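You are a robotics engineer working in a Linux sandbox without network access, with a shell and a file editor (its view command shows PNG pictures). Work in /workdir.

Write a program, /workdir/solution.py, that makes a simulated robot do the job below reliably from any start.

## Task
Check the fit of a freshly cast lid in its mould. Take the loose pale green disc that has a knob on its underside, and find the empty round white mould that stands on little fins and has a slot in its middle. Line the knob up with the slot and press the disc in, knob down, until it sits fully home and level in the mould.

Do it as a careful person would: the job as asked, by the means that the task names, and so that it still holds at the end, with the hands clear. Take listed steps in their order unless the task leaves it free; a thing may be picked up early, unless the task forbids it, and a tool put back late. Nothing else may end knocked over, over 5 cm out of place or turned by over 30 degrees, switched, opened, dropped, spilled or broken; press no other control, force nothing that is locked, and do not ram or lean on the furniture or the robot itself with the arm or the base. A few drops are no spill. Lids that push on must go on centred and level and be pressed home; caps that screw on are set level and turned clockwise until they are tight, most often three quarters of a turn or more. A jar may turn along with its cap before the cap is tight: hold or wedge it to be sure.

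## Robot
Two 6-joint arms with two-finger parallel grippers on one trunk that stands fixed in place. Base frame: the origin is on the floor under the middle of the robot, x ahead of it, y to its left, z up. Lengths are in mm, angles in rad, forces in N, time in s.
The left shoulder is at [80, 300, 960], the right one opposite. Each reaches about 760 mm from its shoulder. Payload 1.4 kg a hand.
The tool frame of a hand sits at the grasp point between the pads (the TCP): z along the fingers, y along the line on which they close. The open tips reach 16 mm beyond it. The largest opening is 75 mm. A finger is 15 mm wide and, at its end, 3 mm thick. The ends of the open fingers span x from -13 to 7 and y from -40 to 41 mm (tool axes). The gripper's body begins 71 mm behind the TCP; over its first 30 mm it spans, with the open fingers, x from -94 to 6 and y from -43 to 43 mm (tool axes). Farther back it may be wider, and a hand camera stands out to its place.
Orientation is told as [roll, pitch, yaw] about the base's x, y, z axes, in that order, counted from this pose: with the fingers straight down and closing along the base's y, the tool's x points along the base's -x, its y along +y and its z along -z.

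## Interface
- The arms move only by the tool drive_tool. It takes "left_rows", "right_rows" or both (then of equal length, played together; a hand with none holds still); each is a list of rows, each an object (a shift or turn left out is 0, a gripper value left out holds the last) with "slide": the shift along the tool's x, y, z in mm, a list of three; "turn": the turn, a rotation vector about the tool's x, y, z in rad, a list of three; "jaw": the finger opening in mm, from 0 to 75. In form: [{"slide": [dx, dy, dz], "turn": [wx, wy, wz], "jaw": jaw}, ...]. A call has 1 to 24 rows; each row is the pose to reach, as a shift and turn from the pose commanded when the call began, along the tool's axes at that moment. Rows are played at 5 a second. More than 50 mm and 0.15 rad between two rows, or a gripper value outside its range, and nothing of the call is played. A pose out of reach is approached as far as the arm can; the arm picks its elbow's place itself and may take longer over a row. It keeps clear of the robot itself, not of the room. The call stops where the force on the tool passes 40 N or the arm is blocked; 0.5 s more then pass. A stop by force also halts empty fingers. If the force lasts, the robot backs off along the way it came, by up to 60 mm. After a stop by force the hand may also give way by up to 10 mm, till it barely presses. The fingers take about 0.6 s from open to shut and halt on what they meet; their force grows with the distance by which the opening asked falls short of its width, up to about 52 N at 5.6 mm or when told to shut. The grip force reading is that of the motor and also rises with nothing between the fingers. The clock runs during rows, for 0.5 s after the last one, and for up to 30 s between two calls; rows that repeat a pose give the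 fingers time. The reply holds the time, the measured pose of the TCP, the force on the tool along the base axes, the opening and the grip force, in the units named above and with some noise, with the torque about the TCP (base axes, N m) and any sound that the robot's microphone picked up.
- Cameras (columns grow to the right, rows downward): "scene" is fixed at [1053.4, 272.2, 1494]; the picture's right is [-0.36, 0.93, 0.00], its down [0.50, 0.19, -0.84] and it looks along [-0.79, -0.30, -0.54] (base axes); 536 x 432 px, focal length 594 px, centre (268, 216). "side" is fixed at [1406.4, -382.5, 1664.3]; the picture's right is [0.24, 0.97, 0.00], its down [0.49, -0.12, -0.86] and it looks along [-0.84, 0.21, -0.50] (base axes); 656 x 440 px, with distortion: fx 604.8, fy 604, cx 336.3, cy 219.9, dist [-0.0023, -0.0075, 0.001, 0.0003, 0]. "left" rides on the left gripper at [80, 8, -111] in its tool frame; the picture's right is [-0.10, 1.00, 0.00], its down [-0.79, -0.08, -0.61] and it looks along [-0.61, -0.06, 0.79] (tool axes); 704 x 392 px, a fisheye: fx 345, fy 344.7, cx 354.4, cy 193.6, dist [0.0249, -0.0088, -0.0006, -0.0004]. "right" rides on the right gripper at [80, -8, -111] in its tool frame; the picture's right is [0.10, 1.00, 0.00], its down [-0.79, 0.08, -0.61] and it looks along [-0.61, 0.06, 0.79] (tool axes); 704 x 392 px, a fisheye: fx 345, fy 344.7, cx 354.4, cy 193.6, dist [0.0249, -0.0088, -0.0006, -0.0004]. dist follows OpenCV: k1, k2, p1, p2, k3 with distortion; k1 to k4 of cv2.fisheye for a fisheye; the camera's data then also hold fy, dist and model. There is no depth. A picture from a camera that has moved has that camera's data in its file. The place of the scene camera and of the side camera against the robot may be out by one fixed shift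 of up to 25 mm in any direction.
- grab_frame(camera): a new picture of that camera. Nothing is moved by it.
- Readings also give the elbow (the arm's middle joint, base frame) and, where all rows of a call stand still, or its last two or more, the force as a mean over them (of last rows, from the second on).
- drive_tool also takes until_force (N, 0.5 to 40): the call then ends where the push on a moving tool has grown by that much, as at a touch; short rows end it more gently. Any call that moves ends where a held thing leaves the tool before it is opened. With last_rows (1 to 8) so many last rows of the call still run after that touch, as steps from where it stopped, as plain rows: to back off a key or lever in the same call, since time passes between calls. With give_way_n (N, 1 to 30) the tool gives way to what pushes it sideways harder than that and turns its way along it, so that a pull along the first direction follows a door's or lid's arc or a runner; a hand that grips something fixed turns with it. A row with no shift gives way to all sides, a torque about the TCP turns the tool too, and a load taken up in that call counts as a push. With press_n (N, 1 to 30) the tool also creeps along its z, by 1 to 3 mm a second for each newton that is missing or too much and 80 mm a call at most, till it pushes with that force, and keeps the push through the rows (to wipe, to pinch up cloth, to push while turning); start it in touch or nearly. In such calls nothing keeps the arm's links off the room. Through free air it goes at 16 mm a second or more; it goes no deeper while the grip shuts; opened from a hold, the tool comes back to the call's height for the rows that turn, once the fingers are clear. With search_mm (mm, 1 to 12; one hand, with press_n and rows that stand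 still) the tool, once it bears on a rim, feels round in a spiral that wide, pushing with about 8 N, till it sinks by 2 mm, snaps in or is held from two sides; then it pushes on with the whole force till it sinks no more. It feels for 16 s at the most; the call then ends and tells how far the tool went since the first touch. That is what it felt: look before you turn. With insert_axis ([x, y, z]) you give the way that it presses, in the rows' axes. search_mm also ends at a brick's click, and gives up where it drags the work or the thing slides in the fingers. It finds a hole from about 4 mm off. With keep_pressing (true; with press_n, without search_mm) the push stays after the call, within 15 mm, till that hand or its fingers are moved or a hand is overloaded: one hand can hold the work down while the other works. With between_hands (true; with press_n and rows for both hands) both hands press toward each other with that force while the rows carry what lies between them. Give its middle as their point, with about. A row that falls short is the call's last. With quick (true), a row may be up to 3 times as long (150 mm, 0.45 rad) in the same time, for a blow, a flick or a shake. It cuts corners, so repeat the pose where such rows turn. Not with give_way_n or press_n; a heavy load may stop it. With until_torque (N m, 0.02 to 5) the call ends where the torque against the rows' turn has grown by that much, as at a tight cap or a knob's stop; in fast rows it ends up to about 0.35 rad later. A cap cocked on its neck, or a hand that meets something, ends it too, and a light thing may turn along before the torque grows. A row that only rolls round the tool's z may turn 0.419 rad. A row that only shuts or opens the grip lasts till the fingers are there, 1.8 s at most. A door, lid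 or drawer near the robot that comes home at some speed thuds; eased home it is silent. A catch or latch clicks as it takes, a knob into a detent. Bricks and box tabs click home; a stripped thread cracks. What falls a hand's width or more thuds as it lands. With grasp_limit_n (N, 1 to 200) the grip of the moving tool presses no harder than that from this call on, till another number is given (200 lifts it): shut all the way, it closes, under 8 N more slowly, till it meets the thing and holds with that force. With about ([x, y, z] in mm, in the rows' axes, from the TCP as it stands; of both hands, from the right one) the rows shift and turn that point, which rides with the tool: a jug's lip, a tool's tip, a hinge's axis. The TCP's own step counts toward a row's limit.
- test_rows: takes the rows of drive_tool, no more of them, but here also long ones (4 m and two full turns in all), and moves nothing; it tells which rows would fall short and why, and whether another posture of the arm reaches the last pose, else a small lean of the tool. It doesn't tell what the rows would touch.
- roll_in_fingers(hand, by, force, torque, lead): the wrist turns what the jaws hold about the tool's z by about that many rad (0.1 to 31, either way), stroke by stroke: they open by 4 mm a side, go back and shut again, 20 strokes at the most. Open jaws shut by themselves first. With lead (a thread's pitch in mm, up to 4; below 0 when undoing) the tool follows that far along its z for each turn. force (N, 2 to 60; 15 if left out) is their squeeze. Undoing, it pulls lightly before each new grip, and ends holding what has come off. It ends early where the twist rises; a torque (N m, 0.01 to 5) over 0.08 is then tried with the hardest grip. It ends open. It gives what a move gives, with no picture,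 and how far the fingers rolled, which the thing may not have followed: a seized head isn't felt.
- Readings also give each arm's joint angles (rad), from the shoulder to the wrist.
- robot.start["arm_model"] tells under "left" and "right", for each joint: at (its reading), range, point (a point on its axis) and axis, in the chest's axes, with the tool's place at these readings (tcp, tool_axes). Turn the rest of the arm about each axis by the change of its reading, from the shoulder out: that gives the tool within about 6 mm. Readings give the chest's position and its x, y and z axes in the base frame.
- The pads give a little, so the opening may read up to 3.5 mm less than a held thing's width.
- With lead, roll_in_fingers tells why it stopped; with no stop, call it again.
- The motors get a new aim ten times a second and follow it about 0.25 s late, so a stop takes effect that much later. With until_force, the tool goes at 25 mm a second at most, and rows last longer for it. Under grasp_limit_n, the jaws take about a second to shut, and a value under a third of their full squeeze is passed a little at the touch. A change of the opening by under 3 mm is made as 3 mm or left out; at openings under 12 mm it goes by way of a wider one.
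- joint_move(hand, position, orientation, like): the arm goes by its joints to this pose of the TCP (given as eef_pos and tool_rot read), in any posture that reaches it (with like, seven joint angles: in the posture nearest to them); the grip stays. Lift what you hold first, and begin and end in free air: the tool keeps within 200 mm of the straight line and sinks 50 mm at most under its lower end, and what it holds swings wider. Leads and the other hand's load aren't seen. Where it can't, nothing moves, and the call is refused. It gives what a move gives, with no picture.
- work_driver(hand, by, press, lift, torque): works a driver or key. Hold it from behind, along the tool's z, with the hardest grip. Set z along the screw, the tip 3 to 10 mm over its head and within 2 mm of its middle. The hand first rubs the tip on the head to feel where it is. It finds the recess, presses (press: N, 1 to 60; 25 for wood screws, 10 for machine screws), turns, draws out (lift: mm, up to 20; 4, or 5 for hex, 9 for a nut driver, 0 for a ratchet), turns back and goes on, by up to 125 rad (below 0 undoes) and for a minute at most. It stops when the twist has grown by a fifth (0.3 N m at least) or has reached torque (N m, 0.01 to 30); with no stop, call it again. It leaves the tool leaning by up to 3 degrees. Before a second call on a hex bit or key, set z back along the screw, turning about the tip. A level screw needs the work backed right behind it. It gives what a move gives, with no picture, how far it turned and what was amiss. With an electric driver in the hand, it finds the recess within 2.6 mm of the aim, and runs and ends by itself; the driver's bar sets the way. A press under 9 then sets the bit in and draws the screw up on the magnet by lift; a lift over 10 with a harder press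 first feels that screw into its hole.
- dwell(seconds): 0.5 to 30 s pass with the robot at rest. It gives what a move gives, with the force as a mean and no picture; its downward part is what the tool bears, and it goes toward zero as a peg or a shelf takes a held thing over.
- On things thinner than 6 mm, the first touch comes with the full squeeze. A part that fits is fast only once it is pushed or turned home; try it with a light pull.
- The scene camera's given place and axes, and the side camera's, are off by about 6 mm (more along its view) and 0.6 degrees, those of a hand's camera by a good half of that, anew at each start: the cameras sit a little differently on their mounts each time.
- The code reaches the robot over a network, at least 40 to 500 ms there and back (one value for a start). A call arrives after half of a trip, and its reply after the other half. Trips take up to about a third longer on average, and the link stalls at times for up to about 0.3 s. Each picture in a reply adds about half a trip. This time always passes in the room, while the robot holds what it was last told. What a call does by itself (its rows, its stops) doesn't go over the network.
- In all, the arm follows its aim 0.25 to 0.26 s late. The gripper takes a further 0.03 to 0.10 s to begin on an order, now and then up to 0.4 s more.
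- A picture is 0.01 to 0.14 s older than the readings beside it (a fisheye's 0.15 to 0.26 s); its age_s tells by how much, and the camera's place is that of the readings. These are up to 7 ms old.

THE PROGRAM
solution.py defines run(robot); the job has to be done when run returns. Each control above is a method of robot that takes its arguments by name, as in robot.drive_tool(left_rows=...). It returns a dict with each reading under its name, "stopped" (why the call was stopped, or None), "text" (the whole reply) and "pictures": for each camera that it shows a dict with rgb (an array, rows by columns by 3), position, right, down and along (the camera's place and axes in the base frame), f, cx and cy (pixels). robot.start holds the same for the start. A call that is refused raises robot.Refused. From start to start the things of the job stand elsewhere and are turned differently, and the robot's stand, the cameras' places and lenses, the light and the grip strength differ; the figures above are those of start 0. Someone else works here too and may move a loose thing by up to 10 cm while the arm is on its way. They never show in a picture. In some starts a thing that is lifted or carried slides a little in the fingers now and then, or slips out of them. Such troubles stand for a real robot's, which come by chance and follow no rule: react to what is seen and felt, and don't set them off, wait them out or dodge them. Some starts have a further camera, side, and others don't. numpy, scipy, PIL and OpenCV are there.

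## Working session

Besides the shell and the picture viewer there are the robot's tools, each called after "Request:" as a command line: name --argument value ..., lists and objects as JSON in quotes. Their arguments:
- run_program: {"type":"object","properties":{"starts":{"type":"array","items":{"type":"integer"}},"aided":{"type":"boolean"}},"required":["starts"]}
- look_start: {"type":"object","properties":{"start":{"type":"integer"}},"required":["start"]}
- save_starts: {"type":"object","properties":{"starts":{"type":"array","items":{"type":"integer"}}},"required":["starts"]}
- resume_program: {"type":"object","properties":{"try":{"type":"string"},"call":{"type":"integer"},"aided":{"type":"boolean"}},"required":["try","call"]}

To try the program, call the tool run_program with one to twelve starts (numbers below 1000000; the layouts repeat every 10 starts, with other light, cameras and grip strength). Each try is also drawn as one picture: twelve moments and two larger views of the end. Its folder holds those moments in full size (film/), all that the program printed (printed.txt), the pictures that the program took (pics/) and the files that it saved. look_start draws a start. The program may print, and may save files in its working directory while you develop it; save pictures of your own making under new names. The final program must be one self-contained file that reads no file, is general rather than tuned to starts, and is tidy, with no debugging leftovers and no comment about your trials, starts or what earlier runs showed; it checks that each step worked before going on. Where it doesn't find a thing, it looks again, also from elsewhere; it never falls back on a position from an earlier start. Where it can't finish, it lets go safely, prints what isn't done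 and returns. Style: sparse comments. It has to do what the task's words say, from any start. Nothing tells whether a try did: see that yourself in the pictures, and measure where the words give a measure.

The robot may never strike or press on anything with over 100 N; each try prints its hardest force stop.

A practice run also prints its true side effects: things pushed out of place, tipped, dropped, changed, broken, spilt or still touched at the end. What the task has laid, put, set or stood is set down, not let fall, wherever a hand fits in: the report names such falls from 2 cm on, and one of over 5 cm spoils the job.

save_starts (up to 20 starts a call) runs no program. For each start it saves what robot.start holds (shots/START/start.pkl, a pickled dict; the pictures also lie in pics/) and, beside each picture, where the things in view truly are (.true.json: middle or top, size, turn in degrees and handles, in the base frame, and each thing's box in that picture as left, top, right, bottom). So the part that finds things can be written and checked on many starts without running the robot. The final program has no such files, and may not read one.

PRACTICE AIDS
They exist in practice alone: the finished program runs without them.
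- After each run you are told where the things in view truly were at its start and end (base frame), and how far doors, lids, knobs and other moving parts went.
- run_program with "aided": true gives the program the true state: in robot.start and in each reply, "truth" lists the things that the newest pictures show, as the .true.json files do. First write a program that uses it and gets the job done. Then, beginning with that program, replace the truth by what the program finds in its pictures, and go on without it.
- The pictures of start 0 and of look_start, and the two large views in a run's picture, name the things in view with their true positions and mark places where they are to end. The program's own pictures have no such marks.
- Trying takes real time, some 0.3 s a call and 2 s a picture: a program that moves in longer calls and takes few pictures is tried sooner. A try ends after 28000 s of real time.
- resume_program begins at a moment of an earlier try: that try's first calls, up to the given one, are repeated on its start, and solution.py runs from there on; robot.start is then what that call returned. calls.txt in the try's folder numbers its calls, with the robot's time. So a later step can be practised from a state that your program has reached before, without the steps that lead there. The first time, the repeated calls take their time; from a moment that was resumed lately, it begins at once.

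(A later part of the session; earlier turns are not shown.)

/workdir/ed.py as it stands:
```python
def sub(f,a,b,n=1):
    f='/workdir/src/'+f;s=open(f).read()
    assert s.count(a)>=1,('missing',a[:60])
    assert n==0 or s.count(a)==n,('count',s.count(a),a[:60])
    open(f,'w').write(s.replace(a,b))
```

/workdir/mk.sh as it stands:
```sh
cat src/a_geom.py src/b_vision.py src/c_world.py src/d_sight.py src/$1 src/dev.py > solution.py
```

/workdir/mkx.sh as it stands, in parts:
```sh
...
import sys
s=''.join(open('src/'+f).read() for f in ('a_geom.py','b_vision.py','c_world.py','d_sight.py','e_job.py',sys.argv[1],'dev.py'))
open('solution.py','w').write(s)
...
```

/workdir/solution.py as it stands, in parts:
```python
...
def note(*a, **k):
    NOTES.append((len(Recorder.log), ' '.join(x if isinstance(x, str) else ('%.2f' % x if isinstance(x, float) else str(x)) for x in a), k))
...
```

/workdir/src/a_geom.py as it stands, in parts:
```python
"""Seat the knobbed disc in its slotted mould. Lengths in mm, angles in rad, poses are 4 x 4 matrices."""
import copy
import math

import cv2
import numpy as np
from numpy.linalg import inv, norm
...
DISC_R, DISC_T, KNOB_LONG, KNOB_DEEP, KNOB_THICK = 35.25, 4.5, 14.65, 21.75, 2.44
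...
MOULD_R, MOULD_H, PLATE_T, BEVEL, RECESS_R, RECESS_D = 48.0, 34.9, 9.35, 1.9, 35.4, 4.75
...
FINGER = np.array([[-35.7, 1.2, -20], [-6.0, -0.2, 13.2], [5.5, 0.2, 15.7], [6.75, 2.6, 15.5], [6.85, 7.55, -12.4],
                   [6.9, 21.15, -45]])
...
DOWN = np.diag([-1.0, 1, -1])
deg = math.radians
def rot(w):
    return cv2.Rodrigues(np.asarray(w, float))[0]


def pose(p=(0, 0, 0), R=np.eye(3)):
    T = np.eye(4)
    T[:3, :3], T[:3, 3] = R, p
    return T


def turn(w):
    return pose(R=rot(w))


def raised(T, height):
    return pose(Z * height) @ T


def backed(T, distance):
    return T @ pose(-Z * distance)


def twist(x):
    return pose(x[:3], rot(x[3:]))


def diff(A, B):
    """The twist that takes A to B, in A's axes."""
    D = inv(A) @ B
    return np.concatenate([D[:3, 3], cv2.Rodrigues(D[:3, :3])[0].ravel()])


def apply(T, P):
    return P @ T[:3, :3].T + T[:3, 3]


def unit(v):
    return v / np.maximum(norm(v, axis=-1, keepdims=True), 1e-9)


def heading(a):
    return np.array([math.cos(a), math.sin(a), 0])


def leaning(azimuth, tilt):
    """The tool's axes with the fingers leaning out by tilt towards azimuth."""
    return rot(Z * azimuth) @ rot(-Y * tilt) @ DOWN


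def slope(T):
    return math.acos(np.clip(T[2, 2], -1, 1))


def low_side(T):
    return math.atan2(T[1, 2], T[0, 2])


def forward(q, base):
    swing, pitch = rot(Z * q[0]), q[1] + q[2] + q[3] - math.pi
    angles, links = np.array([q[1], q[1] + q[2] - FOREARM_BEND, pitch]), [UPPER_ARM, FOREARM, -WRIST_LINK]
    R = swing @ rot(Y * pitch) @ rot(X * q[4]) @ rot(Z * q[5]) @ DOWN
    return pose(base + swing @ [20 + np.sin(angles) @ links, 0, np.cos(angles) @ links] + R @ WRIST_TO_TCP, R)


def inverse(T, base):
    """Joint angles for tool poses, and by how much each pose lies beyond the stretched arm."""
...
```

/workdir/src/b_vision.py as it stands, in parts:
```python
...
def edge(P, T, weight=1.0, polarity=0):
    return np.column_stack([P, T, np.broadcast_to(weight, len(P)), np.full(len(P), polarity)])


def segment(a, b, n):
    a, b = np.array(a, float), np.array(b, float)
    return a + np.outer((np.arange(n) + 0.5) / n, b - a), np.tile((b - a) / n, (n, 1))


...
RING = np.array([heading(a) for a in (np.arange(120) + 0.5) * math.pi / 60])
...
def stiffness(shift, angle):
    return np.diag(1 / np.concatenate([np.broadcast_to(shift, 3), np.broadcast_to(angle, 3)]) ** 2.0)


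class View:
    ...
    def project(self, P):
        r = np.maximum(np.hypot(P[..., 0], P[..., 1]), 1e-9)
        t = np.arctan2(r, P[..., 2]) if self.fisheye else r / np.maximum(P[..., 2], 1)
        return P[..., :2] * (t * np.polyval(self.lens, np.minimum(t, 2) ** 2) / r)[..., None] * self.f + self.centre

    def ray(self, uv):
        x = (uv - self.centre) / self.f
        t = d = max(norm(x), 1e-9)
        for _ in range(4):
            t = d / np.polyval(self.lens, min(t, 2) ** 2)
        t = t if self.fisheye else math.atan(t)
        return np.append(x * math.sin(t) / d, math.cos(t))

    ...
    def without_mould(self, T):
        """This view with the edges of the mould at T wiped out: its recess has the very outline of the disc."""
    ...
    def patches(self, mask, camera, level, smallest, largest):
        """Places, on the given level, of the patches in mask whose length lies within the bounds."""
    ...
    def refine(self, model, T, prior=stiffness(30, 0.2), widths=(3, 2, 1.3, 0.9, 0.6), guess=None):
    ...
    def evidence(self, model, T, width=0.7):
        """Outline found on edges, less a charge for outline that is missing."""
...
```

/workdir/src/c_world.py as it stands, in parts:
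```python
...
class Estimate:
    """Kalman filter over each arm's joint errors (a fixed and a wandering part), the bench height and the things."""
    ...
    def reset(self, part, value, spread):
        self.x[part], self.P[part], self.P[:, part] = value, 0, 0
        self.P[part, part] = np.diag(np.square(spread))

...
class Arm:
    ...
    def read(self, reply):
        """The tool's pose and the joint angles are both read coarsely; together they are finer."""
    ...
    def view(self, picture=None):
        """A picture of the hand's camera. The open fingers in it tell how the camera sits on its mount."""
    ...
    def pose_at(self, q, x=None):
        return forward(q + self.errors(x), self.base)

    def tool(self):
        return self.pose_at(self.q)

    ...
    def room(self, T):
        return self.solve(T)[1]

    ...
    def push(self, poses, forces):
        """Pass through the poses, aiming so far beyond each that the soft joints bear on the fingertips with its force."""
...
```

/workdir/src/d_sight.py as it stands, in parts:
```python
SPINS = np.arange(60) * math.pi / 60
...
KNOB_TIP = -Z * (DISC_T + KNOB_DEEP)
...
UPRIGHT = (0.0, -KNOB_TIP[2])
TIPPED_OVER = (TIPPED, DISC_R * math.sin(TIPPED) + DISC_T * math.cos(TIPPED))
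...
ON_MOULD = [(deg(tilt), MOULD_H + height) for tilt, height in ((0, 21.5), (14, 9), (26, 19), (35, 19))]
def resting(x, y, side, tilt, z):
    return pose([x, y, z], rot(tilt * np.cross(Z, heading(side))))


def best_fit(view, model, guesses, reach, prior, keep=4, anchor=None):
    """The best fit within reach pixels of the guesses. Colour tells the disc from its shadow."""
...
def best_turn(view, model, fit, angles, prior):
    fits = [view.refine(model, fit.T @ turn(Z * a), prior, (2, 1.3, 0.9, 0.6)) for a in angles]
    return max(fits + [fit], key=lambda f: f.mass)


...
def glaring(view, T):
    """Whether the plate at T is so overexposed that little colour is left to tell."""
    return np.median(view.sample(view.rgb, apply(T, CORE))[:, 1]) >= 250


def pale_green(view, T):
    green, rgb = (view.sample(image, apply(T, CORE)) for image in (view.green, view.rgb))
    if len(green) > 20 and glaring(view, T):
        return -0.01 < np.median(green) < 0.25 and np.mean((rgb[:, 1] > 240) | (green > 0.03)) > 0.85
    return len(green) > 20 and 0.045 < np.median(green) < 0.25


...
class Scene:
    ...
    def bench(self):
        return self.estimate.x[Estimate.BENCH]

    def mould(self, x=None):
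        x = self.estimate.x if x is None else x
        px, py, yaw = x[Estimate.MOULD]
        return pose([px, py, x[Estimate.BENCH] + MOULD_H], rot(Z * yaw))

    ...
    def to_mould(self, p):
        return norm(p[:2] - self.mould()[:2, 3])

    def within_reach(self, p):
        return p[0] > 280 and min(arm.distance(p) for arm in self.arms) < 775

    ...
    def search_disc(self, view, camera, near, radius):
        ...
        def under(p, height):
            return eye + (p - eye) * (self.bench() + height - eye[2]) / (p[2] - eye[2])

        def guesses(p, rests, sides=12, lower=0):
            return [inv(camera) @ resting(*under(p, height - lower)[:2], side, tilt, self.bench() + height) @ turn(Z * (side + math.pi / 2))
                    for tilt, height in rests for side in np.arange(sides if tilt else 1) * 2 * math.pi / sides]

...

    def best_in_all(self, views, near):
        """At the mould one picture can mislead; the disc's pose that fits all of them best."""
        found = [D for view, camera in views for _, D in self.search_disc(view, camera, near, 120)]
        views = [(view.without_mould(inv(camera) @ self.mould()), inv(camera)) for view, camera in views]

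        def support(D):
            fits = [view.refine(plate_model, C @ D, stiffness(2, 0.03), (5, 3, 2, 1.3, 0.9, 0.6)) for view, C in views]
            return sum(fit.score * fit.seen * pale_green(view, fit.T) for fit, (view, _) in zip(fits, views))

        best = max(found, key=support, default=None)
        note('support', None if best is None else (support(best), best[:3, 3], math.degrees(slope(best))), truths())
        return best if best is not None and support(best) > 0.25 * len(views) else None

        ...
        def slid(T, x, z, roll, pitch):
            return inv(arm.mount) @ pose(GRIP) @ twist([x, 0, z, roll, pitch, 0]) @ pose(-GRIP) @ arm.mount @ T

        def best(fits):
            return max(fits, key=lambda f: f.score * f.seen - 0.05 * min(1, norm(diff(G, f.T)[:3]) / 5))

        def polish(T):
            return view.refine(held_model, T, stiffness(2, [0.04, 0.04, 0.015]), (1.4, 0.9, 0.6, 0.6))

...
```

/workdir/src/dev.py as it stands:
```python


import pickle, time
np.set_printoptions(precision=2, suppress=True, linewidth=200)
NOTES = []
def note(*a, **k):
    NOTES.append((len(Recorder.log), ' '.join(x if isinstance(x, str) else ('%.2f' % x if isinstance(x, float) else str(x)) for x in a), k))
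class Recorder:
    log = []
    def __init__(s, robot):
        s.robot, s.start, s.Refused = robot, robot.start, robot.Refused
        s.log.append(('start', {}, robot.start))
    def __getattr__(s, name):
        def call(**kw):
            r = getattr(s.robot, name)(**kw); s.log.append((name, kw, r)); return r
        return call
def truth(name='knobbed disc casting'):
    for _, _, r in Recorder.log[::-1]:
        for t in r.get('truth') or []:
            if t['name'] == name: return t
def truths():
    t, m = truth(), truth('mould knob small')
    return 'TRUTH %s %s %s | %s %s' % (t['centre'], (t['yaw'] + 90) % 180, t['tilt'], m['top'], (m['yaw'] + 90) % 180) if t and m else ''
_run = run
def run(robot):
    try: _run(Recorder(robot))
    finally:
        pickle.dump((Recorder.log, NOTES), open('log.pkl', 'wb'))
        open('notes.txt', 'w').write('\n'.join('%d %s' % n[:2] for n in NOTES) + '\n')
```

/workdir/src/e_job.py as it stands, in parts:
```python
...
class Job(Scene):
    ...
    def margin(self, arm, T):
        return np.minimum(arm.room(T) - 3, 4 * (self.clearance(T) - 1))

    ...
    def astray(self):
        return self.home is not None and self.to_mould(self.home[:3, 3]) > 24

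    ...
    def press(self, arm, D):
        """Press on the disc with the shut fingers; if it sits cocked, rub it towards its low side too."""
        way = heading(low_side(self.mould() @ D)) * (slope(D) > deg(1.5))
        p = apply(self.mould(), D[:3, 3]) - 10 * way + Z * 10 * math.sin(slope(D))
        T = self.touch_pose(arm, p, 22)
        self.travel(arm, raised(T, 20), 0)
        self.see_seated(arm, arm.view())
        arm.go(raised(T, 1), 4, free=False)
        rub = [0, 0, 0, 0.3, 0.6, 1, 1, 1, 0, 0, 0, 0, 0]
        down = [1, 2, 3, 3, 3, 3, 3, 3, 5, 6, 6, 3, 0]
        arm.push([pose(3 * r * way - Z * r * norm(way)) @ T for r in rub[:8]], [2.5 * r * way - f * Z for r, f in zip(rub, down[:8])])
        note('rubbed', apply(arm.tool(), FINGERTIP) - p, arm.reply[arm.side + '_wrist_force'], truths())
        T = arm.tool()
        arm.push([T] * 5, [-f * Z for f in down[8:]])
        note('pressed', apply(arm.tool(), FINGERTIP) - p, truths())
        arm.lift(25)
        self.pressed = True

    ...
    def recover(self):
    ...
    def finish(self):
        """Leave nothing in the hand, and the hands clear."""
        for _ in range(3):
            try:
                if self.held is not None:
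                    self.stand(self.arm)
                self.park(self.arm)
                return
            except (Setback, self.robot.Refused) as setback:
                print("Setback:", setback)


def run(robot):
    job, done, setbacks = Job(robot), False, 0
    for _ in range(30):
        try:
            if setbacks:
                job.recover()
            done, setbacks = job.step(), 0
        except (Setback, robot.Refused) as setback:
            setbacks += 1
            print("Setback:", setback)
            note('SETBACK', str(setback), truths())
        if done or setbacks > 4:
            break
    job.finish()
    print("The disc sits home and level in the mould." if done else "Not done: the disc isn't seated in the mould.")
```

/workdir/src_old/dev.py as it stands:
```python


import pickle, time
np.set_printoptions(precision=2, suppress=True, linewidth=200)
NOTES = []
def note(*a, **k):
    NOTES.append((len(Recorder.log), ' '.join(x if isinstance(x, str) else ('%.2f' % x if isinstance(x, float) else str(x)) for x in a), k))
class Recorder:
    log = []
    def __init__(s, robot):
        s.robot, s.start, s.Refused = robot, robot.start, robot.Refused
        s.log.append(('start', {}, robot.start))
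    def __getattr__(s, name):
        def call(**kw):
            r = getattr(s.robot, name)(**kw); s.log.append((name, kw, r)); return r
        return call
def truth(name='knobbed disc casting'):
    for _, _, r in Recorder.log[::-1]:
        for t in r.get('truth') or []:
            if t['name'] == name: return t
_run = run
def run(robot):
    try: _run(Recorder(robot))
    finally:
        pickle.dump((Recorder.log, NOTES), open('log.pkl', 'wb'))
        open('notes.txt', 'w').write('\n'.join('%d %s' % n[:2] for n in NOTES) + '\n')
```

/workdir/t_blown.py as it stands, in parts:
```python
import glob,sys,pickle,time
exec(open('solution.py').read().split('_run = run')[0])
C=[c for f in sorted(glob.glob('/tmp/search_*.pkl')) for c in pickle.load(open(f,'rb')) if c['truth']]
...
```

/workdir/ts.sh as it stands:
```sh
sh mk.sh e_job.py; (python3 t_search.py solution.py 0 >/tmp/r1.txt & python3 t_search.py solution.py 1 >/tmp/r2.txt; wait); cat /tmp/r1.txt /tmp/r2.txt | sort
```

```bash
cd /workdir; sh mk.sh e_job.py; python3 ev.py 022; grep -v "moved\|patch\|_model\|spin" runs/022_start79/notes.txt | cut -c1-170 | head -90
```

```text
022_start116 93 rel 8 slid 9 - 80:rele(922,0) 87:rubb
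022_start118 82 rel 7 slid 8 - 27:MOVED95/t34 70:rele(922,0) 76:rubb
022_start13 179 rel 10 slid 15 - 29:MOVED62/t34 55:draw 75:rake 86:rake 122:stoo(913,0) 160:rele(922,0) 166:rubb 173:MOVED39/t0 175:retu
022_start68 89 rel 6 slid 7 - 34:MOVED70/t34 76:rele(922,0) 83:rubb
022_start79 248 rel 5 slid 16 - 37:draw 85:SB[ded pose is now the measured one] 101:MOVED13/t34 103:rake 129:stoo(913,0) 158:SB[ded pose is now the measured one] 190:stoo(913,0) 228:rele(922,0) 234:rubb 242:MOVED87/t0 244:retu
28 pinching 12 [ 22.12   0.43 -24.21]
30 pinching 4 [  1.07   2.71 -16.07]
32 pinching 0 [ 0.98  1.   -5.4 ]
34 pinching 0 [-0.07  0.21 -0.78]
36 pinch 11.20 [-0.54 -2.04  0.03 -0.14 -0.01 -0.07] TRUTH [553.0, -107.0, 913.0] 167.0 0 | [722.0, 66.0, 931.0] 163.0
37 drawn TRUTH [553.0, -107.0, 913.0] 167.0 0 | [643.0, 99.0, 930.0] 172.0
64 spots 548,-123 548,-120 548,-80 548,-40 548,0 548,40 548,120 548,160 548,200 548,240 548,280 548,320
64 option left 52.22 here 15.00 direct 13.22 stand 23.22 [165.  54.]
64 option right 35.22 here 15.00 direct -161.42 stand 23.22 [160.  42.]
73 option left 55.21 here 15.00 direct 13.21 stand 24.50 [165.  54.]
75 approach 20 [  1.01   0.43 -54.27  -0.16   0.05   0.13] TRUTH [553.0, -107.0, 913.0] 167.0 0 | [643.0, 99.0, 930.0] 172.0
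77 approach 0 [ -0.25  -1.44 -21.84   0.29   0.15   0.16] TRUTH [553.0, -107.0, 913.0] 167.0 0 | [643.0, 99.0, 930.0] 172.0
79 approach 0 [-0.02  2.03  1.77 -0.2   0.08 -0.1 ] TRUTH [553.0, -107.0, 913.0] 167.0 0 | [643.0, 99.0, 930.0] 172.0
81 approach 0 [-0.68 -0.3   2.33  0.46  0.   -0.22] TRUTH [553.0, -107.0, 913.0] 167.0 0 | [643.0, 99.0, 930.0] 172.0
84 held 1 0.72 1.00 [-1.15  0.93 -0.1  -0.08  0.01 -0.01]
85 SETBACK the left arm was stopped: stopped in row 8 (left hand): the held thing left the tool; the commanded pose is now the measured one TRUTH [590.0, 3.0, 912.0] 169.
96 option left -100000.00 here -152.49 direct -217.19 stand -10000.00 [ 0. -6.]
96 option right -100000.00 here -253.67 direct -190.89 stand -10000.00 [ 0. -6.]
103 raked TRUTH [591.0, -12.0, 912.0] 139.0 34 | [643.0, 99.0, 930.0] 172.0
110 option left -100000.00 here -219.31 direct -1 stand -10000.00 [ 0. -6.]
110 option right 29.83 here 15.00 direct -1 stand 19.83 [30. 22.]
113 approach 20 [ -3.09   2.25 -56.7    0.    -0.35  -0.25] TRUTH [591.0, -12.0, 912.0] 139.0 34 | [643.0, 99.0, 930.0] 172.0
115 approach 0 [  0.62  -2.03 -22.33   0.42   0.15  -0.14] TRUTH [591.0, -12.0, 912.0] 139.0 34 | [643.0, 99.0, 930.0] 172.0
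117 approach 0 [ 0.27 -0.84  1.03  0.14  0.2   0.03] TRUTH [591.0, -12.0, 912.0] 139.0 34 | [643.0, 99.0, 930.0] 172.0
120 held 1 0.58 1.00 [ 0.92 -0.53 -0.04  0.11 -0.51 -0.  ]
120 held 2.20 0.58 1.00 [ 0.92 -0.53 -0.04  0.11 -0.51 -0.  ]
120 stand 18.23 [ 548.87 -123.79  926.84] -10.00
123 held 1 0.61 1.00 [ 0.02  0.06  0.01 -0.29  0.2   0.  ]
125 held 1 0.62 1.00 [ 0.06  0.05 -0.04 -0.01 -0.   -0.  ]
127 held 1 0.62 1.00 [-0.02 -0.04  0.03  0.01  0.02 -0.  ]
129 stood TRUTH [554.0, -108.0, 913.0] 129.0 0 | [643.0, 99.0, 930.0] 172.0
138 option left 51.94 here 15.00 direct 12.94 stand 23.20 [175.  54.]
138 option right 35.20 here 15.00 direct -99.31 stand 23.20 [195.  42.]
148 option left 54.94 here 15.00 direct 12.94 stand 24.50 [175.  54.]
150 approach 20 [  0.47   0.67 -54.68   0.08   0.14  -0.07] TRUTH [554.0, -108.0, 913.0] 129.0 0 | [643.0, 99.0, 930.0] 172.0
152 approach 0 [  3.62   1.04 -19.61   0.02   0.35  -0.1 ] TRUTH [554.0, -108.0, 913.0] 129.0 0 | [643.0, 99.0, 930.0] 172.0
154 approach 0 [ 0.15 -0.73  1.8  -0.04 -0.1   0.06] TRUTH [554.0, -108.0, 913.0] 129.0 0 | [643.0, 99.0, 930.0] 172.0
157 held 1 0.69 1.00 [-1.62  0.93  0.38  0.35 -0.    0.24]
158 SETBACK the left arm was stopped: stopped in row 7 (left hand): the held thing left the tool; the commanded pose is now the measured one TRUTH [568.0, -57.0, 912.0] 1
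171 option left -100000.00 here -260.22 direct -1 stand -10000.00 [ 0. -6.]
171 option right 29.76 here 10.21 direct -1 stand 23.19 [25. 26.]
174 approach 20 [ -3.22   2.71 -54.14   0.29  -0.37  -0.24] TRUTH [568.0, -58.0, 912.0] 144.0 34 | [643.0, 99.0, 930.0] 172.0
176 approach 0 [  1.35  -0.88 -20.18   0.28   0.48   0.12] TRUTH [568.0, -58.0, 912.0] 144.0 34 | [643.0, 99.0, 930.0] 172.0
178 approach 0 [ 1.69 -0.79 -0.77  0.15  0.44 -0.13] TRUTH [568.0, -58.0, 912.0] 144.0 34 | [643.0, 99.0, 930.0] 172.0
181 held 1 0.57 1.00 [ 0.95 -0.32 -0.16 -0.47 -0.96  0.01]
181 held 2.20 0.57 1.00 [ 0.94 -0.33 -0.16 -0.46 -0.95  0.02]
181 stand 25.77 [ 548.87 -120.    927.59] -20.00
184 held 1 0.62 1.00 [-0.33 -0.31  0.11  0.22  0.54  0.  ]
186 held 1 0.63 1.00 [ 0.02  0.   -0.   -0.02  0.01  0.  ]
188 held 1 0.63 1.00 [-0.05 -0.06  0.05  0.01  0.06 -0.  ]
190 stood TRUTH [557.0, -102.0, 913.0] 124.0 0 | [643.0, 99.0, 930.0] 172.0
197 option left 51.74 here 15.00 direct 12.74 stand 23.20 [180.  54.]
197 option right 35.20 here 15.00 direct -94.41 stand 23.20 [200.  42.]
207 option left 54.74 here 15.00 direct 12.74 stand 24.50 [180.  54.]
209 approach 20 [  2.71   2.09 -56.03  -0.01   0.35  -0.18] TRUTH [557.0, -102.0, 913.0] 124.0 0 | [643.0, 99.0, 930.0] 172.0
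211 approach 0 [  0.47   0.89 -22.05  -0.09   0.05   0.04] TRUTH [557.0, -102.0, 913.0] 124.0 0 | [643.0, 99.0, 930.0] 172.0
213 approach 0 [ 0.58 -1.02  0.24  0.05 -0.05  0.09] TRUTH [557.0, -102.0, 913.0] 124.0 0 | [643.0, 99.0, 930.0] 172.0
216 held 1 0.69 1.00 [-1.55  1.1   0.01  0.38 -0.08  0.63]
218 held 1 0.62 1.00 [-0.01 -0.03 -0.   -0.13  0.04  0.48]
218 REL tip [43.94  3.48 11.7 ] [0.23 0.06 0.32] TRUTH [599.0, 102.0, 959.0] 173.0 0 | [643.0, 99.0, 930.0] 172.0
220 held 1 0.63 1.00 [-0.06  0.01 -0.04  0.06 -0.09  0.17]
220 REL tip [3.29 0.42 3.72] [ 0.2  -1.02  0.13] TRUTH [639.0, 99.0, 951.0] 173.0 1 | [643.0, 99.0, 930.0] 172.0
222 held 1 0.63 1.00 [-0.06 -0.   -0.   -0.07 -0.    0.19]
222 REL tip [ 0.37 -0.11  0.91] [-0.09 -0.21  0.17] TRUTH [642.0, 99.0, 949.0] 173.0 0 | [643.0, 99.0, 930.0] 172.0
224 held 1 0.68 0.91 [ 0.15 -0.09  0.04 -0.01 -0.01  1.18]
224 REL tip [  1.42  -0.35 -14.11] [-0.46 -1.48  1.35] TRUTH [642.0, 99.0, 934.0] 173.0 1 | [643.0, 99.0, 930.0] 172.0
226 held 1 0.66 0.90 [-0.08  0.02 -0.01 -0.01 -0.02 -0.04]
226 REL tip [  1.07  -0.34 -13.99] [-0.42 -1.47  1.28] TRUTH [642.0, 99.0, 934.0] 173.0 1 | [643.0, 99.0, 930.0] 172.0
228 released TRUTH [642.0, 99.0, 922.0] 173.0 0 | [643.0, 99.0, 930.0] 172.0
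230 seated 0.83 0.66 [-0.03 -0.16  0.2 ] 0.20 35.52
230 INSPECT TRUTH [642.0, 99.0, 922.0] 173.0 0 | [643.0, 99.0, 930.0] 172.0
232 seated 0.78 0.65 [-0.01 -0.05  0.21] 0.55 9.13
234 rubbed [ 2.24 -1.57 -0.76] [5.5, -1.7, 5.3] TRUTH [642.0, 99.0, 922.0] 173.0 0 | [643.0, 99.0, 930.0] 172.0
235 pressed [ 4.67 -3.15 -0.19] TRUTH [642.0, 99.0, 922.0] 173.0 0 | [643.0, 99.0, 930.0] 172.0
238 seated 0.80 0.66 [-0.01 -0.03  0.12] 0.27 41.53
238 INSPECT TRUTH [642.0, 99.0, 922.0] 173.0 0 | [643.0, 99.0, 930.0] 172.0
244 returned TRUTH [725.0, 71.0, 922.0] 174.0 0 | [726.0, 71.0, 930.0] 174.0
246 seated 0.76 0.65 [-0.02 -0.1   0.26] 0.35 7.61
246 INSPECT TRUTH [725.0, 71.0, 922.0] 174.0 0 | [726.0, 71.0, 930.0] 174.0
```

View /workdir/runs/022_start79/film.png

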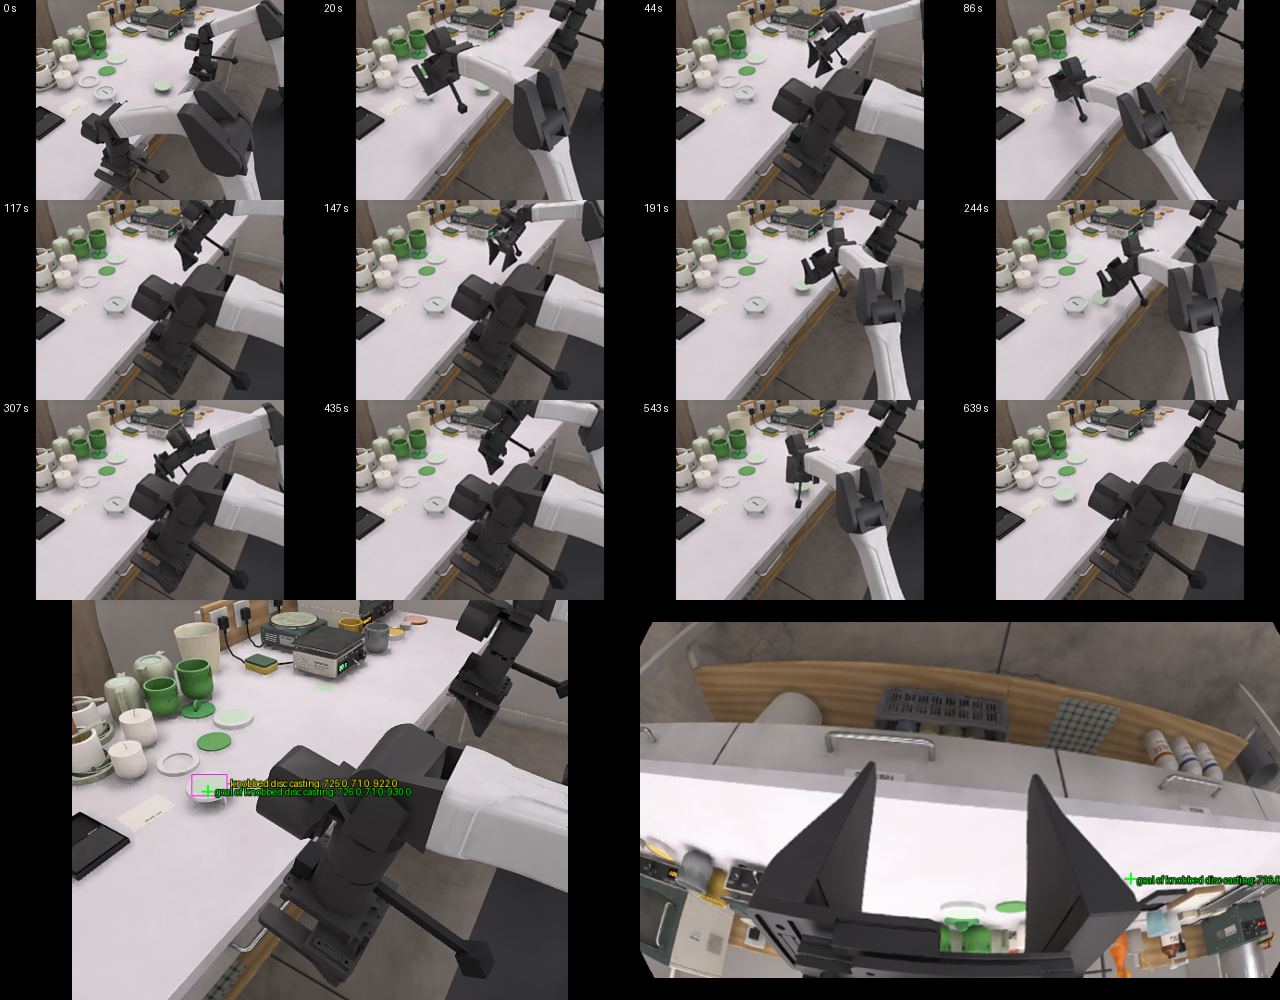

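```bash
cd /workdir; cat > final.py <<'E'
import re
s=''.join(open('src/'+f).read() for f in ('a_geom.py','b_vision.py','c_world.py','d_sight.py','e_job.py'))
s=re.sub(r'(?m)^ *note\(.*\n','',s).rstrip()+'\n'
compile(s,'s','exec')
open('solution.py','w').write(s)
E
python3 final.py; wc solution.py; awk 'length>120 {print FILENAME":"FNR": "length": "$0}' src/[a-e]_*.py | grep -v "note(" ; python3 -m pyflakes solution.py; python3 -m black --version
```

```text
 1439  9009 69150 solution.py
src/a_geom.py:107: 130:     wrist = [pitch - shoulder - elbow + math.pi, np.arcsin(np.clip(-side[..., 2], -1, 1)), np.arctan2(side[..., 0], side[..., 1])]
src/b_vision.py:56: 125:     return np.vstack([edge(*segment(p + Z * top, p + Z * bottom, 4), 1.5) for p in (r * heading(a + b), r * heading(a - b))])
src/b_vision.py:174: 124:         other.gx, other.gy, other.free = self.gx * wiped[..., None], self.gy * wiped[..., None], self.free * np.uint8(wiped)
src/b_vision.py:214: 126:         grids = [np.float32((uv + normal[:, ::-1] * [k, -k])[:, None] + normal[:, None] * d[:, None]) for k in (-1.7, 0, 1.7)]
src/b_vision.py:234: 128:             J = np.column_stack([((self.project(apply(T @ twist(e * 1e-4), P)) - uv) * normal).sum(1) * 1e4 for e in np.eye(6)])
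src/b_vision.py:277: 123:         for (u, v), k, j, w in zip((np.round(uv / 2).astype(int) + self.PAD).tolist(), way % 12, kind, np.float32(weight)):
src/b_vision.py:283: 126:         return votes.max() / weight.sum(), turn(np.cross(self.ray(middle), self.ray(middle + [2 * (u - r), 2 * (v - r)]))) @ T
src/c_world.py:63: 124:         q = inverse(pose(reply[self.side + "_eef_pos"], rot(Z * yaw) @ rot(Y * pitch) @ rot(X * roll) @ DOWN), self.base)[0]
src/c_world.py:67: 121:             J = np.column_stack([diff(forward(q, self.base), forward(q + e * 1e-3, self.base)) * 1e3 for e in np.eye(6)])
src/c_world.py:117: 131:         return np.column_stack([apply(self.pose_at(q + e * 1e-3), point) - apply(self.pose_at(q), point) for e in np.eye(6)]) * 1e3
src/c_world.py:162: 123:             self.lag = np.clip(self.lag + share * np.clip(short, -0.008, 0.008), -2.5 * self.FRICTION, 2.5 * self.FRICTION)
src/c_world.py:173: 122:         """Shift a point by the wrist alone, which is far finer than the whole arm. Given x and y only, z is left open."""
src/c_world.py:182: 123:         """Pass through the poses, aiming so far beyond each that the soft joints bear on the fingertips with its force."""
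src/d_sight.py:38: 126:     return np.array([view.evidence(knob_model, view.refine(disc_model, T @ turn(Z * a), prior, (1.2, 0.7)).T) for a in SPINS])
src/d_sight.py:68: 122:     return contrast > (-0.012 if glaring(view, T) else 0.01) and np.percentile(light, 8) > 0.69 * np.percentile(light, 92)
src/d_sight.py:121: 132:         self.estimate.reset(Estimate.DISC, [*D[:2, 3], low_side(D), *rest], [spread, spread, 0.2, 0.06 * free, 0.4 * spread * free])
src/d_sight.py:145: 140:             return [inv(camera) @ resting(*under(p, height - lower)[:2], side, tilt, self.bench() + height) @ turn(Z * (side + math.pi / 2))
src/d_sight.py:154: 132:                 fits = [best_fit(clean, disc_model if rest[0] else plate_model, guesses(p, [rest], 24) + guesses(p, [rest], 24, 10),
src/d_sight.py:168: 122:                     found.append((fit.score * (0.5 + 0.5 * fit.seen) - 0.1 * slope(D) - norm(p[:2] - near[:2]) / 4000, D))
src/d_sight.py:199: 125:             fit = best_turn(view, model, fit, deg(3 if steps < 15 else 6) * np.arange(-steps, steps + 1), stiffness(5, 0.04))
src/d_sight.py:200: 127:         noise = inv(fit.info + stiffness(100, 1)) + inv(stiffness(0.15, [0.006, 0.006, 0.006 if model is mould_model else 10]))
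src/d_sight.py:252: 132:                 fit = best([fit] + [polish(slid(T, -0.6 * far, 0.8 * far, 0, pitch)) for far in (-2, 2) for pitch in (-0.02, 0.02)])
src/e_job.py:27: 139:             balls = np.vstack([balls, np.pad(apply(self.held, np.vstack([RING[::10] * DISC_R - Z * DISC_T, KNOB_TIP])), ((0, 0), (0, 1)))])
src/e_job.py:140: 132:         for far, elevation, aside in [(280, 36, 0), (200, 17, 0.5), (200, 17, -0.5), (200, 22, 0), (230, 15, 0.9), (230, 15, -0.9)]:
src/e_job.py:206: 134:         margins = [self.margin(arm, T), self.margin(arm, backed(T, 25)), self.margin(arm, backed(T, 55)), arm.room(raised(T, 10)) - 3]
src/e_job.py:311: 124:         poses = np.array([pose(p, leaning(azimuth, deg(tilt))) @ pose(-FINGER[1] * [1, 0, 1]) for tilt in range(42, 58, 2)])
src/e_job.py:330: 129:         arc = [apply(D, KNOB_TIP) + rot(np.cross(Z, low) * a) @ (-22 * low - KNOB_TIP) for a in np.linspace(slope(D), deg(2), 6)]
src/e_job.py:491: 134:         arm.push([pose(3 * r * way - Z * r * norm(way)) @ T for r in rub[:8]], [2.5 * r * way - f * Z for r, f in zip(rub, down[:8])])
python3.13: No module named pyflakes
python3.13: No module named black
```

```bash
cd /workdir; cp -r src /tmp/src_before_tidy; python3 - <<'E'
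from ed import sub
sub('a_geom.py','''    wrist = [pitch - shoulder - elbow + math.pi, np.arcsin(np.clip(-side[..., 2], -1, 1)), np.arctan2(side[..., 0], side[..., 1])]
    return np.stack([swing, shoulder, elbow] + wrist, -1), np.maximum(0.0, far - d)''',
'''    yaw, roll = np.arcsin(np.clip(-side[..., 2], -1, 1)), np.arctan2(side[..., 0], side[..., 1])
    q = np.stack([swing, shoulder, elbow, pitch - shoulder - elbow + math.pi, yaw, roll], -1)
    return q, np.maximum(0.0, far - d)''')
sub('b_vision.py','''    return np.vstack([edge(*segment(p + Z * top, p + Z * bottom, 4), 1.5) for p in (r * heading(a + b), r * heading(a - b))])''',
'''    sides = r * heading(a + b), r * heading(a - b)
    return np.vstack([edge(*segment(p + Z * top, p + Z * bottom, 4), 1.5) for p in sides])''')
sub('b_vision.py','''        other.gx, other.gy, other.free = self.gx * wiped[..., None], self.gy * wiped[..., None], self.free * np.uint8(wiped)
        other.maps, other.solids = None, {in_mould: T}''',
'''        other.gx, other.gy = self.gx * wiped[..., None], self.gy * wiped[..., None]
        other.free, other.maps, other.solids = self.free * np.uint8(wiped), None, {in_mould: T}''')
sub('b_vision.py','''        grids = [np.float32((uv + normal[:, ::-1] * [k, -k])[:, None] + normal[:, None] * d[:, None]) for k in (-1.7, 0, 1.7)]''',
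'''        lines = uv[:, None] + normal[:, None] * d[:, None]
        grids = [np.float32(lines + normal[:, None, ::-1] * [k, -k]) for k in (-1.7, 0, 1.7)]''')
sub('b_vision.py','''            J = np.column_stack([((self.project(apply(T @ twist(e * 1e-4), P)) - uv) * normal).sum(1) * 1e4 for e in np.eye(6)])''',
'''            nudged = [self.project(apply(T @ twist(e * 1e-4), P)) for e in np.eye(6)]
            J = np.column_stack([((there - uv) * normal).sum(1) * 1e4 for there in nudged])''')
sub('b_vision.py','''        for (u, v), k, j, w in zip((np.round(uv / 2).astype(int) + self.PAD).tolist(), way % 12, kind, np.float32(weight)):''',
'''        cells = np.round(uv / 2).astype(int) + self.PAD
        for (u, v), k, j, w in zip(cells.tolist(), way % 12, kind, np.float32(weight)):''')
sub('b_vision.py','''        return votes.max() / weight.sum(), turn(np.cross(self.ray(middle), self.ray(middle + [2 * (u - r), 2 * (v - r)]))) @ T''',
'''        swing = np.cross(self.ray(middle), self.ray(middle + [2 * (u - r), 2 * (v - r)]))
        return votes.max() / weight.sum(), turn(swing) @ T''')
sub('c_world.py','''        q = inverse(pose(reply[self.side + "_eef_pos"], rot(Z * yaw) @ rot(Y * pitch) @ rot(X * roll) @ DOWN), self.base)[0]''',
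'''        T = pose(reply[self.side + "_eef_pos"], rot(Z * yaw) @ rot(Y * pitch) @ rot(X * roll) @ DOWN)
        q = inverse(T, self.base)[0]''')
sub('c_world.py','''            J = np.column_stack([diff(forward(q, self.base), forward(q + e * 1e-3, self.base)) * 1e3 for e in np.eye(6)])''',
'''            T = forward(q, self.base)
            J = np.column_stack([diff(T, forward(q + e * 1e-3, self.base)) * 1e3 for e in np.eye(6)])''')
sub('c_world.py','''        return np.column_stack([apply(self.pose_at(q + e * 1e-3), point) - apply(self.pose_at(q), point) for e in np.eye(6)]) * 1e3''',
'''        here = apply(self.pose_at(q), point)
        return np.column_stack([apply(self.pose_at(q + e * 1e-3), point) - here for e in np.eye(6)]) * 1e3''')
sub('c_world.py','''            self.lag = np.clip(self.lag + share * np.clip(short, -0.008, 0.008), -2.5 * self.FRICTION, 2.5 * self.FRICTION)''',
'''            most = 2.5 * self.FRICTION
            self.lag = np.clip(self.lag + share * np.clip(short, -0.008, 0.008), -most, most)''')
sub('c_world.py','''"""Shift a point by the wrist alone, which is far finer than the whole arm. Given x and y only, z is left open."""''',
'''"""Shift a point by the wrist alone, which is finer than the whole arm. Given x and y only, z is left open."""''')
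sub('c_world.py','''"""Pass through the poses, aiming so far beyond each that the soft joints bear on the fingertips with its force."""''',
'''"""Pass through the poses, aiming so far beyond each that the soft joints give the fingertips its force."""''')
sub('d_sight.py','''    return np.array([view.evidence(knob_model, view.refine(disc_model, T @ turn(Z * a), prior, (1.2, 0.7)).T) for a in SPINS])''',
'''    fits = [view.refine(disc_model, T @ turn(Z * a), prior, (1.2, 0.7)) for a in SPINS]
    return np.array([view.evidence(knob_model, fit.T) for fit in fits])''')
sub('d_sight.py','''    return contrast > (-0.012 if glaring(view, T) else 0.01) and np.percentile(light, 8) > 0.69 * np.percentile(light, 92)''',
'''    even = np.percentile(light, 8) > 0.69 * np.percentile(light, 92)
    return even and contrast > (-0.012 if glaring(view, T) else 0.01)''')
sub('d_sight.py','''        self.estimate.reset(Estimate.DISC, [*D[:2, 3], low_side(D), *rest], [spread, spread, 0.2, 0.06 * free, 0.4 * spread * free])''',
'''        spreads = [spread, spread, 0.2, 0.06 * free, 0.4 * spread * free]
        self.estimate.reset(Estimate.DISC, [*D[:2, 3], low_side(D), *rest], spreads)''')
s=open('src/d_sight.py').read()
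a=s.index('        def guesses(p, rests');b=s.index('    def best_in_all')
s=s[:a]+'''        def guesses(p, rest, sides, lower=0):
            tilt, height = rest
            x, y, _ = under(p, height - lower)
            return [inv(camera) @ resting(x, y, side, tilt, self.bench() + height) @ turn(Z * (side + math.pi / 2))
                    for side in np.arange(sides if tilt else 1) * 2 * math.pi / sides]

        def fits_at_mould(p):
            clean = view.without_mould(view.solids[in_mould])
            return [best_fit(clean, disc_model if rest[0] else plate_model,
                             guesses(p, rest, 24) + guesses(p, rest, 24, 10), 24, stiffness(6, 0.04), 6)
                    for rest in [UPRIGHT, TIPPED_OVER] + ON_MOULD]

        def fits_on_bench(p):
            # In glare the patch is only the near rim.
            upright = [T for far in (0, 15, 30) for T in guesses(p + far * unit((p - eye) * [1, 1, 0]), UPRIGHT, 1)]
            level, tipped = (best_fit(view, plate_model, tries, 14 + 16 * view.fisheye, prior)
                             for tries in (upright, guesses(p, TIPPED_OVER, 12)))
            if view.refine(surround_model, level.T, stiffness(1.5, 0.02), (2, 1.3, 0.9, 0.6)).score > 0.48:
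                return []
            return [max(level, tipped, key=lambda fit: fit.score * fit.seen * pale_green(view, fit.T))]

        green = (view.green > np.where(view.rgb[..., 1] > 245, 0.02, 0.04)) & (view.green < 0.25) & (view.light > 0.35)
        for p in view.patches(green, camera, self.bench() + UPRIGHT[1], 30, 130):
            way = norm(p[:2] - near[:2])
            if not self.within_reach(p) or way > radius:
                continue
            at_mould = min(self.to_mould(p), self.to_mould(under(p, MOULD_H + 15))) < 80
            for fit in fits_at_mould(p) if at_mould else fits_on_bench(p):
                D = camera @ fit.T
                note('patch', p, 'score', fit.score, 'tilt', math.degrees(slope(D)), 'z', D[2, 3], pale_green(view, fit.T), T=fit.T, model='plate_model')
                if fit.score > (0.28 if at_mould else 0.38) and pale_green(view, fit.T):
                    found.append((fit.score * (1 + fit.seen) / 2 - 0.1 * slope(D) - way / 4000, D))
        return found

'''+s[b:]
open('src/d_sight.py','w').write(s)
sub('d_sight.py','''            fit = best_turn(view, model, fit, deg(3 if steps < 15 else 6) * np.arange(-steps, steps + 1), stiffness(5, 0.04))
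        noise = inv(fit.info + stiffness(100, 1)) + inv(stiffness(0.15, [0.006, 0.006, 0.006 if model is mould_model else 10]))''',
'''            angles = deg(3 if steps < 15 else 6) * np.arange(-steps, steps + 1)
            fit = best_turn(view, model, fit, angles, stiffness(5, 0.04))
        spin = 0.006 if model is mould_model else 10
        noise = inv(fit.info + stiffness(100, 1)) + inv(stiffness(0.15, [0.006, 0.006, spin]))''')
sub('d_sight.py','''                fit = best([fit] + [polish(slid(T, -0.6 * far, 0.8 * far, 0, pitch)) for far in (-2, 2) for pitch in (-0.02, 0.02)])''',
'''                starts = [slid(T, -0.6 * far, 0.8 * far, 0, pitch) for far in (-2, 2) for pitch in (-0.02, 0.02)]
                fit = best([fit, *map(polish, starts)])''')
sub('e_job.py','''            balls = np.vstack([balls, np.pad(apply(self.held, np.vstack([RING[::10] * DISC_R - Z * DISC_T, KNOB_TIP])), ((0, 0), (0, 1)))])''',
'''            underside = apply(self.held, np.vstack([RING[::10] * DISC_R - Z * DISC_T, KNOB_TIP]))
            balls = np.vstack([balls, np.pad(underside, ((0, 0), (0, 1)))])''')
sub('e_job.py','''        for far, elevation, aside in [(280, 36, 0), (200, 17, 0.5), (200, 17, -0.5), (200, 22, 0), (230, 15, 0.9), (230, 15, -0.9)]:''',
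'''        for far, elevation, aside in ((280, 36, 0), (200, 17, 0.5), (200, 17, -0.5),
                                      (200, 22, 0), (230, 15, 0.9), (230, 15, -0.9)):''')
sub('e_job.py','''        margins = [self.margin(arm, T), self.margin(arm, backed(T, 25)), self.margin(arm, backed(T, 55)), arm.room(raised(T, 10)) - 3]''',
'''        margins = [self.margin(arm, backed(T, back)) for back in (0, 25, 55)] + [arm.room(raised(T, 10)) - 3]''')
sub('e_job.py','''        poses = np.array([pose(p, leaning(azimuth, deg(tilt))) @ pose(-FINGER[1] * [1, 0, 1]) for tilt in range(42, 58, 2)])''',
'''        heel = FINGER[1] * [1, 0, 1]
        poses = np.array([pose(p, leaning(azimuth, deg(tilt))) @ pose(-heel) for tilt in range(42, 58, 2)])''')
sub('e_job.py','''        arc = [apply(D, KNOB_TIP) + rot(np.cross(Z, low) * a) @ (-22 * low - KNOB_TIP) for a in np.linspace(slope(D), deg(2), 6)]''',
'''        tilts = np.linspace(slope(D), deg(2), 6)
        arc = [apply(D, KNOB_TIP) + rot(np.cross(Z, low) * tilt) @ (-22 * low - KNOB_TIP) for tilt in tilts]''')
sub('e_job.py','''        rub = [0, 0, 0, 0.3, 0.6, 1, 1, 1, 0, 0, 0, 0, 0]
        down = [1, 2, 3, 3, 3, 3, 3, 3, 5, 6, 6, 3, 0]
        arm.push([pose(3 * r * way - Z * r * norm(way)) @ T for r in rub[:8]], [2.5 * r * way - f * Z for r, f in zip(rub, down[:8])])''',
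'''        rub, down = [0, 0, 0, 0.3, 0.6, 1, 1, 1], [1, 2, 3, 3, 3, 3, 3, 3]
        arm.push([pose(r * (3 * way - Z * norm(way))) @ T for r in rub],
                 [2.5 * r * way - f * Z for r, f in zip(rub, down)])''')
sub('e_job.py','''        T = arm.tool()
        arm.push([T] * 5, [-f * Z for f in down[8:]])''','''        arm.push([arm.tool()] * 5, [-f * Z for f in (5, 6, 6, 3, 0)])''')
sub('e_job.py','''        for _ in range(3):
            try:
                if self.held is not None:''','''        for attempt in range(4):
            try:
                if attempt:
                    self.recover()
                if self.held is not None:''')
sub('e_job.py','for _ in range(30):','for _ in range(45):')
sub('e_job.py','''    print("The disc sits home and level in the mould." if done else "Not done: the disc isn't seated in the mould.")''',
'''    print("The disc sits home and level in the mould." if done else "Not done: the disc isn't home in the mould.")
    if job.astray():
        print("Not done: the mould isn't back where it stood.")''')
E
python3 final.py; awk 'length>120' solution.py
python3 - <<'E'
import ast,re,collections
s=open('/workdir/solution.py').read();t=ast.parse(s)
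words=collections.Counter(re.findall(r'[A-Za-z_]\w*',s))
for n in ast.walk(t):
    if isinstance(n,(ast.FunctionDef,ast.ClassDef)) and words[n.name]<2: print('unused def',n.name)
    if isinstance(n,ast.Attribute) and isinstance(n.ctx,ast.Store):
        if not any(isinstance(m,ast.Attribute) and m.attr==n.attr and isinstance(m.ctx,ast.Load) for m in ast.walk(t)): print('attr',n.attr)
    if isinstance(n,(ast.FunctionDef,ast.Module)):
        st={m.id for m in ast.walk(n) if isinstance(m,ast.Name) and isinstance(m.ctx,ast.Store)}
        if isinstance(n,ast.FunctionDef): st|={a.arg for a in n.args.args}-{'self'}
        ld={m.id for m in ast.walk(n) if isinstance(m,ast.Name) and isinstance(m.ctx,ast.Load)}
        if st-ld-{'_'}: print(getattr(n,'name','module'),st-ld-{'_'})
E
sh ts.sh
```

```text
module {'FRICTION', 'PLAY', 'BENCH', 'STIFFNESS', 'DISC', 'MOULD', 'PAD', 'WANDER'}
surround_model {'eye'}
unused def run
013_start13:15 scene [ 561. -104.  913.] 0 None
014_start10:12 side [ 475. -160.  913.] 0 None
014_start20:14 side [ 475. -160.  913.] 0 (0.19, array([ 655., -591.,  920.]), 35)
018_start68:11 scene [ 481. -140.  913.] 0 (0.3, array([ 772., -166.,  917.]), 34)
019_start79:15 scene [ 553. -107.  913.] 0 (0.3, array([ 566., -163.,  925.]), 35)
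020_start87:14 side [ 604. -153.  913.] 0 (0.35, array([676., 473., 920.]), 33)
106 109 [0.36 0.51 0.68] wrong 26 [0.28 0.34 0.39] 0.7872330031743119
106 109 [0.36 0.55 0.7 ] wrong 29 [0.25 0.33 0.39] 0.8172854450183487
```

```bash
cd /workdir; python3 - <<'E'
from ed import sub
sub('a_geom.py','''"""Seat the knobbed disc in its slotted mould. Lengths in mm, angles in rad, poses are 4 x 4 matrices."""''',
'''"""Seat the knobbed disc in its slotted mould.

Both things are found by fitting their outlines to pictures. The disc is gripped across its rim, its knob is
steered into the slot by the hand's camera, and it is let go, pressed home and inspected.
Lengths are in mm, angles in rad, poses are 4 x 4 matrices.
"""''')
E
python3 final.py; grep -n "note\|truth\|pickle\|open(" solution.py; cp solution.py final_a.py; md5sum solution.py; grep -n "#" solution.py
```

```text
85564abe5f4656a8484df6856fe8e246  solution.py
14:# The disc: origin in its top face, x along the knob, which is half an ellipse.
17:# The mould: origin in the plane of its rim, x along the slot.
20:# The robot.
124:# An outline model maps the eye's place to rows of point (3), tangent (3), weight and polarity.
370:        # Where the picture is blown out, no edge is to be expected.
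614:# Ways for the disc to rest, as tilt and height of its top's middle above the bench.
769:            # In glare the patch is only the near rim.
888:            # Distance is the least sure part of the fit; the recess fixes it.
900:# Tool poses in the disc's frame that grip it across its rim, by turn and tilt.
918:    # Moving about
993:    # Finding things
1098:    # Choosing grasps. A margin below zero rules a pose out.
1149:    # The steps
```

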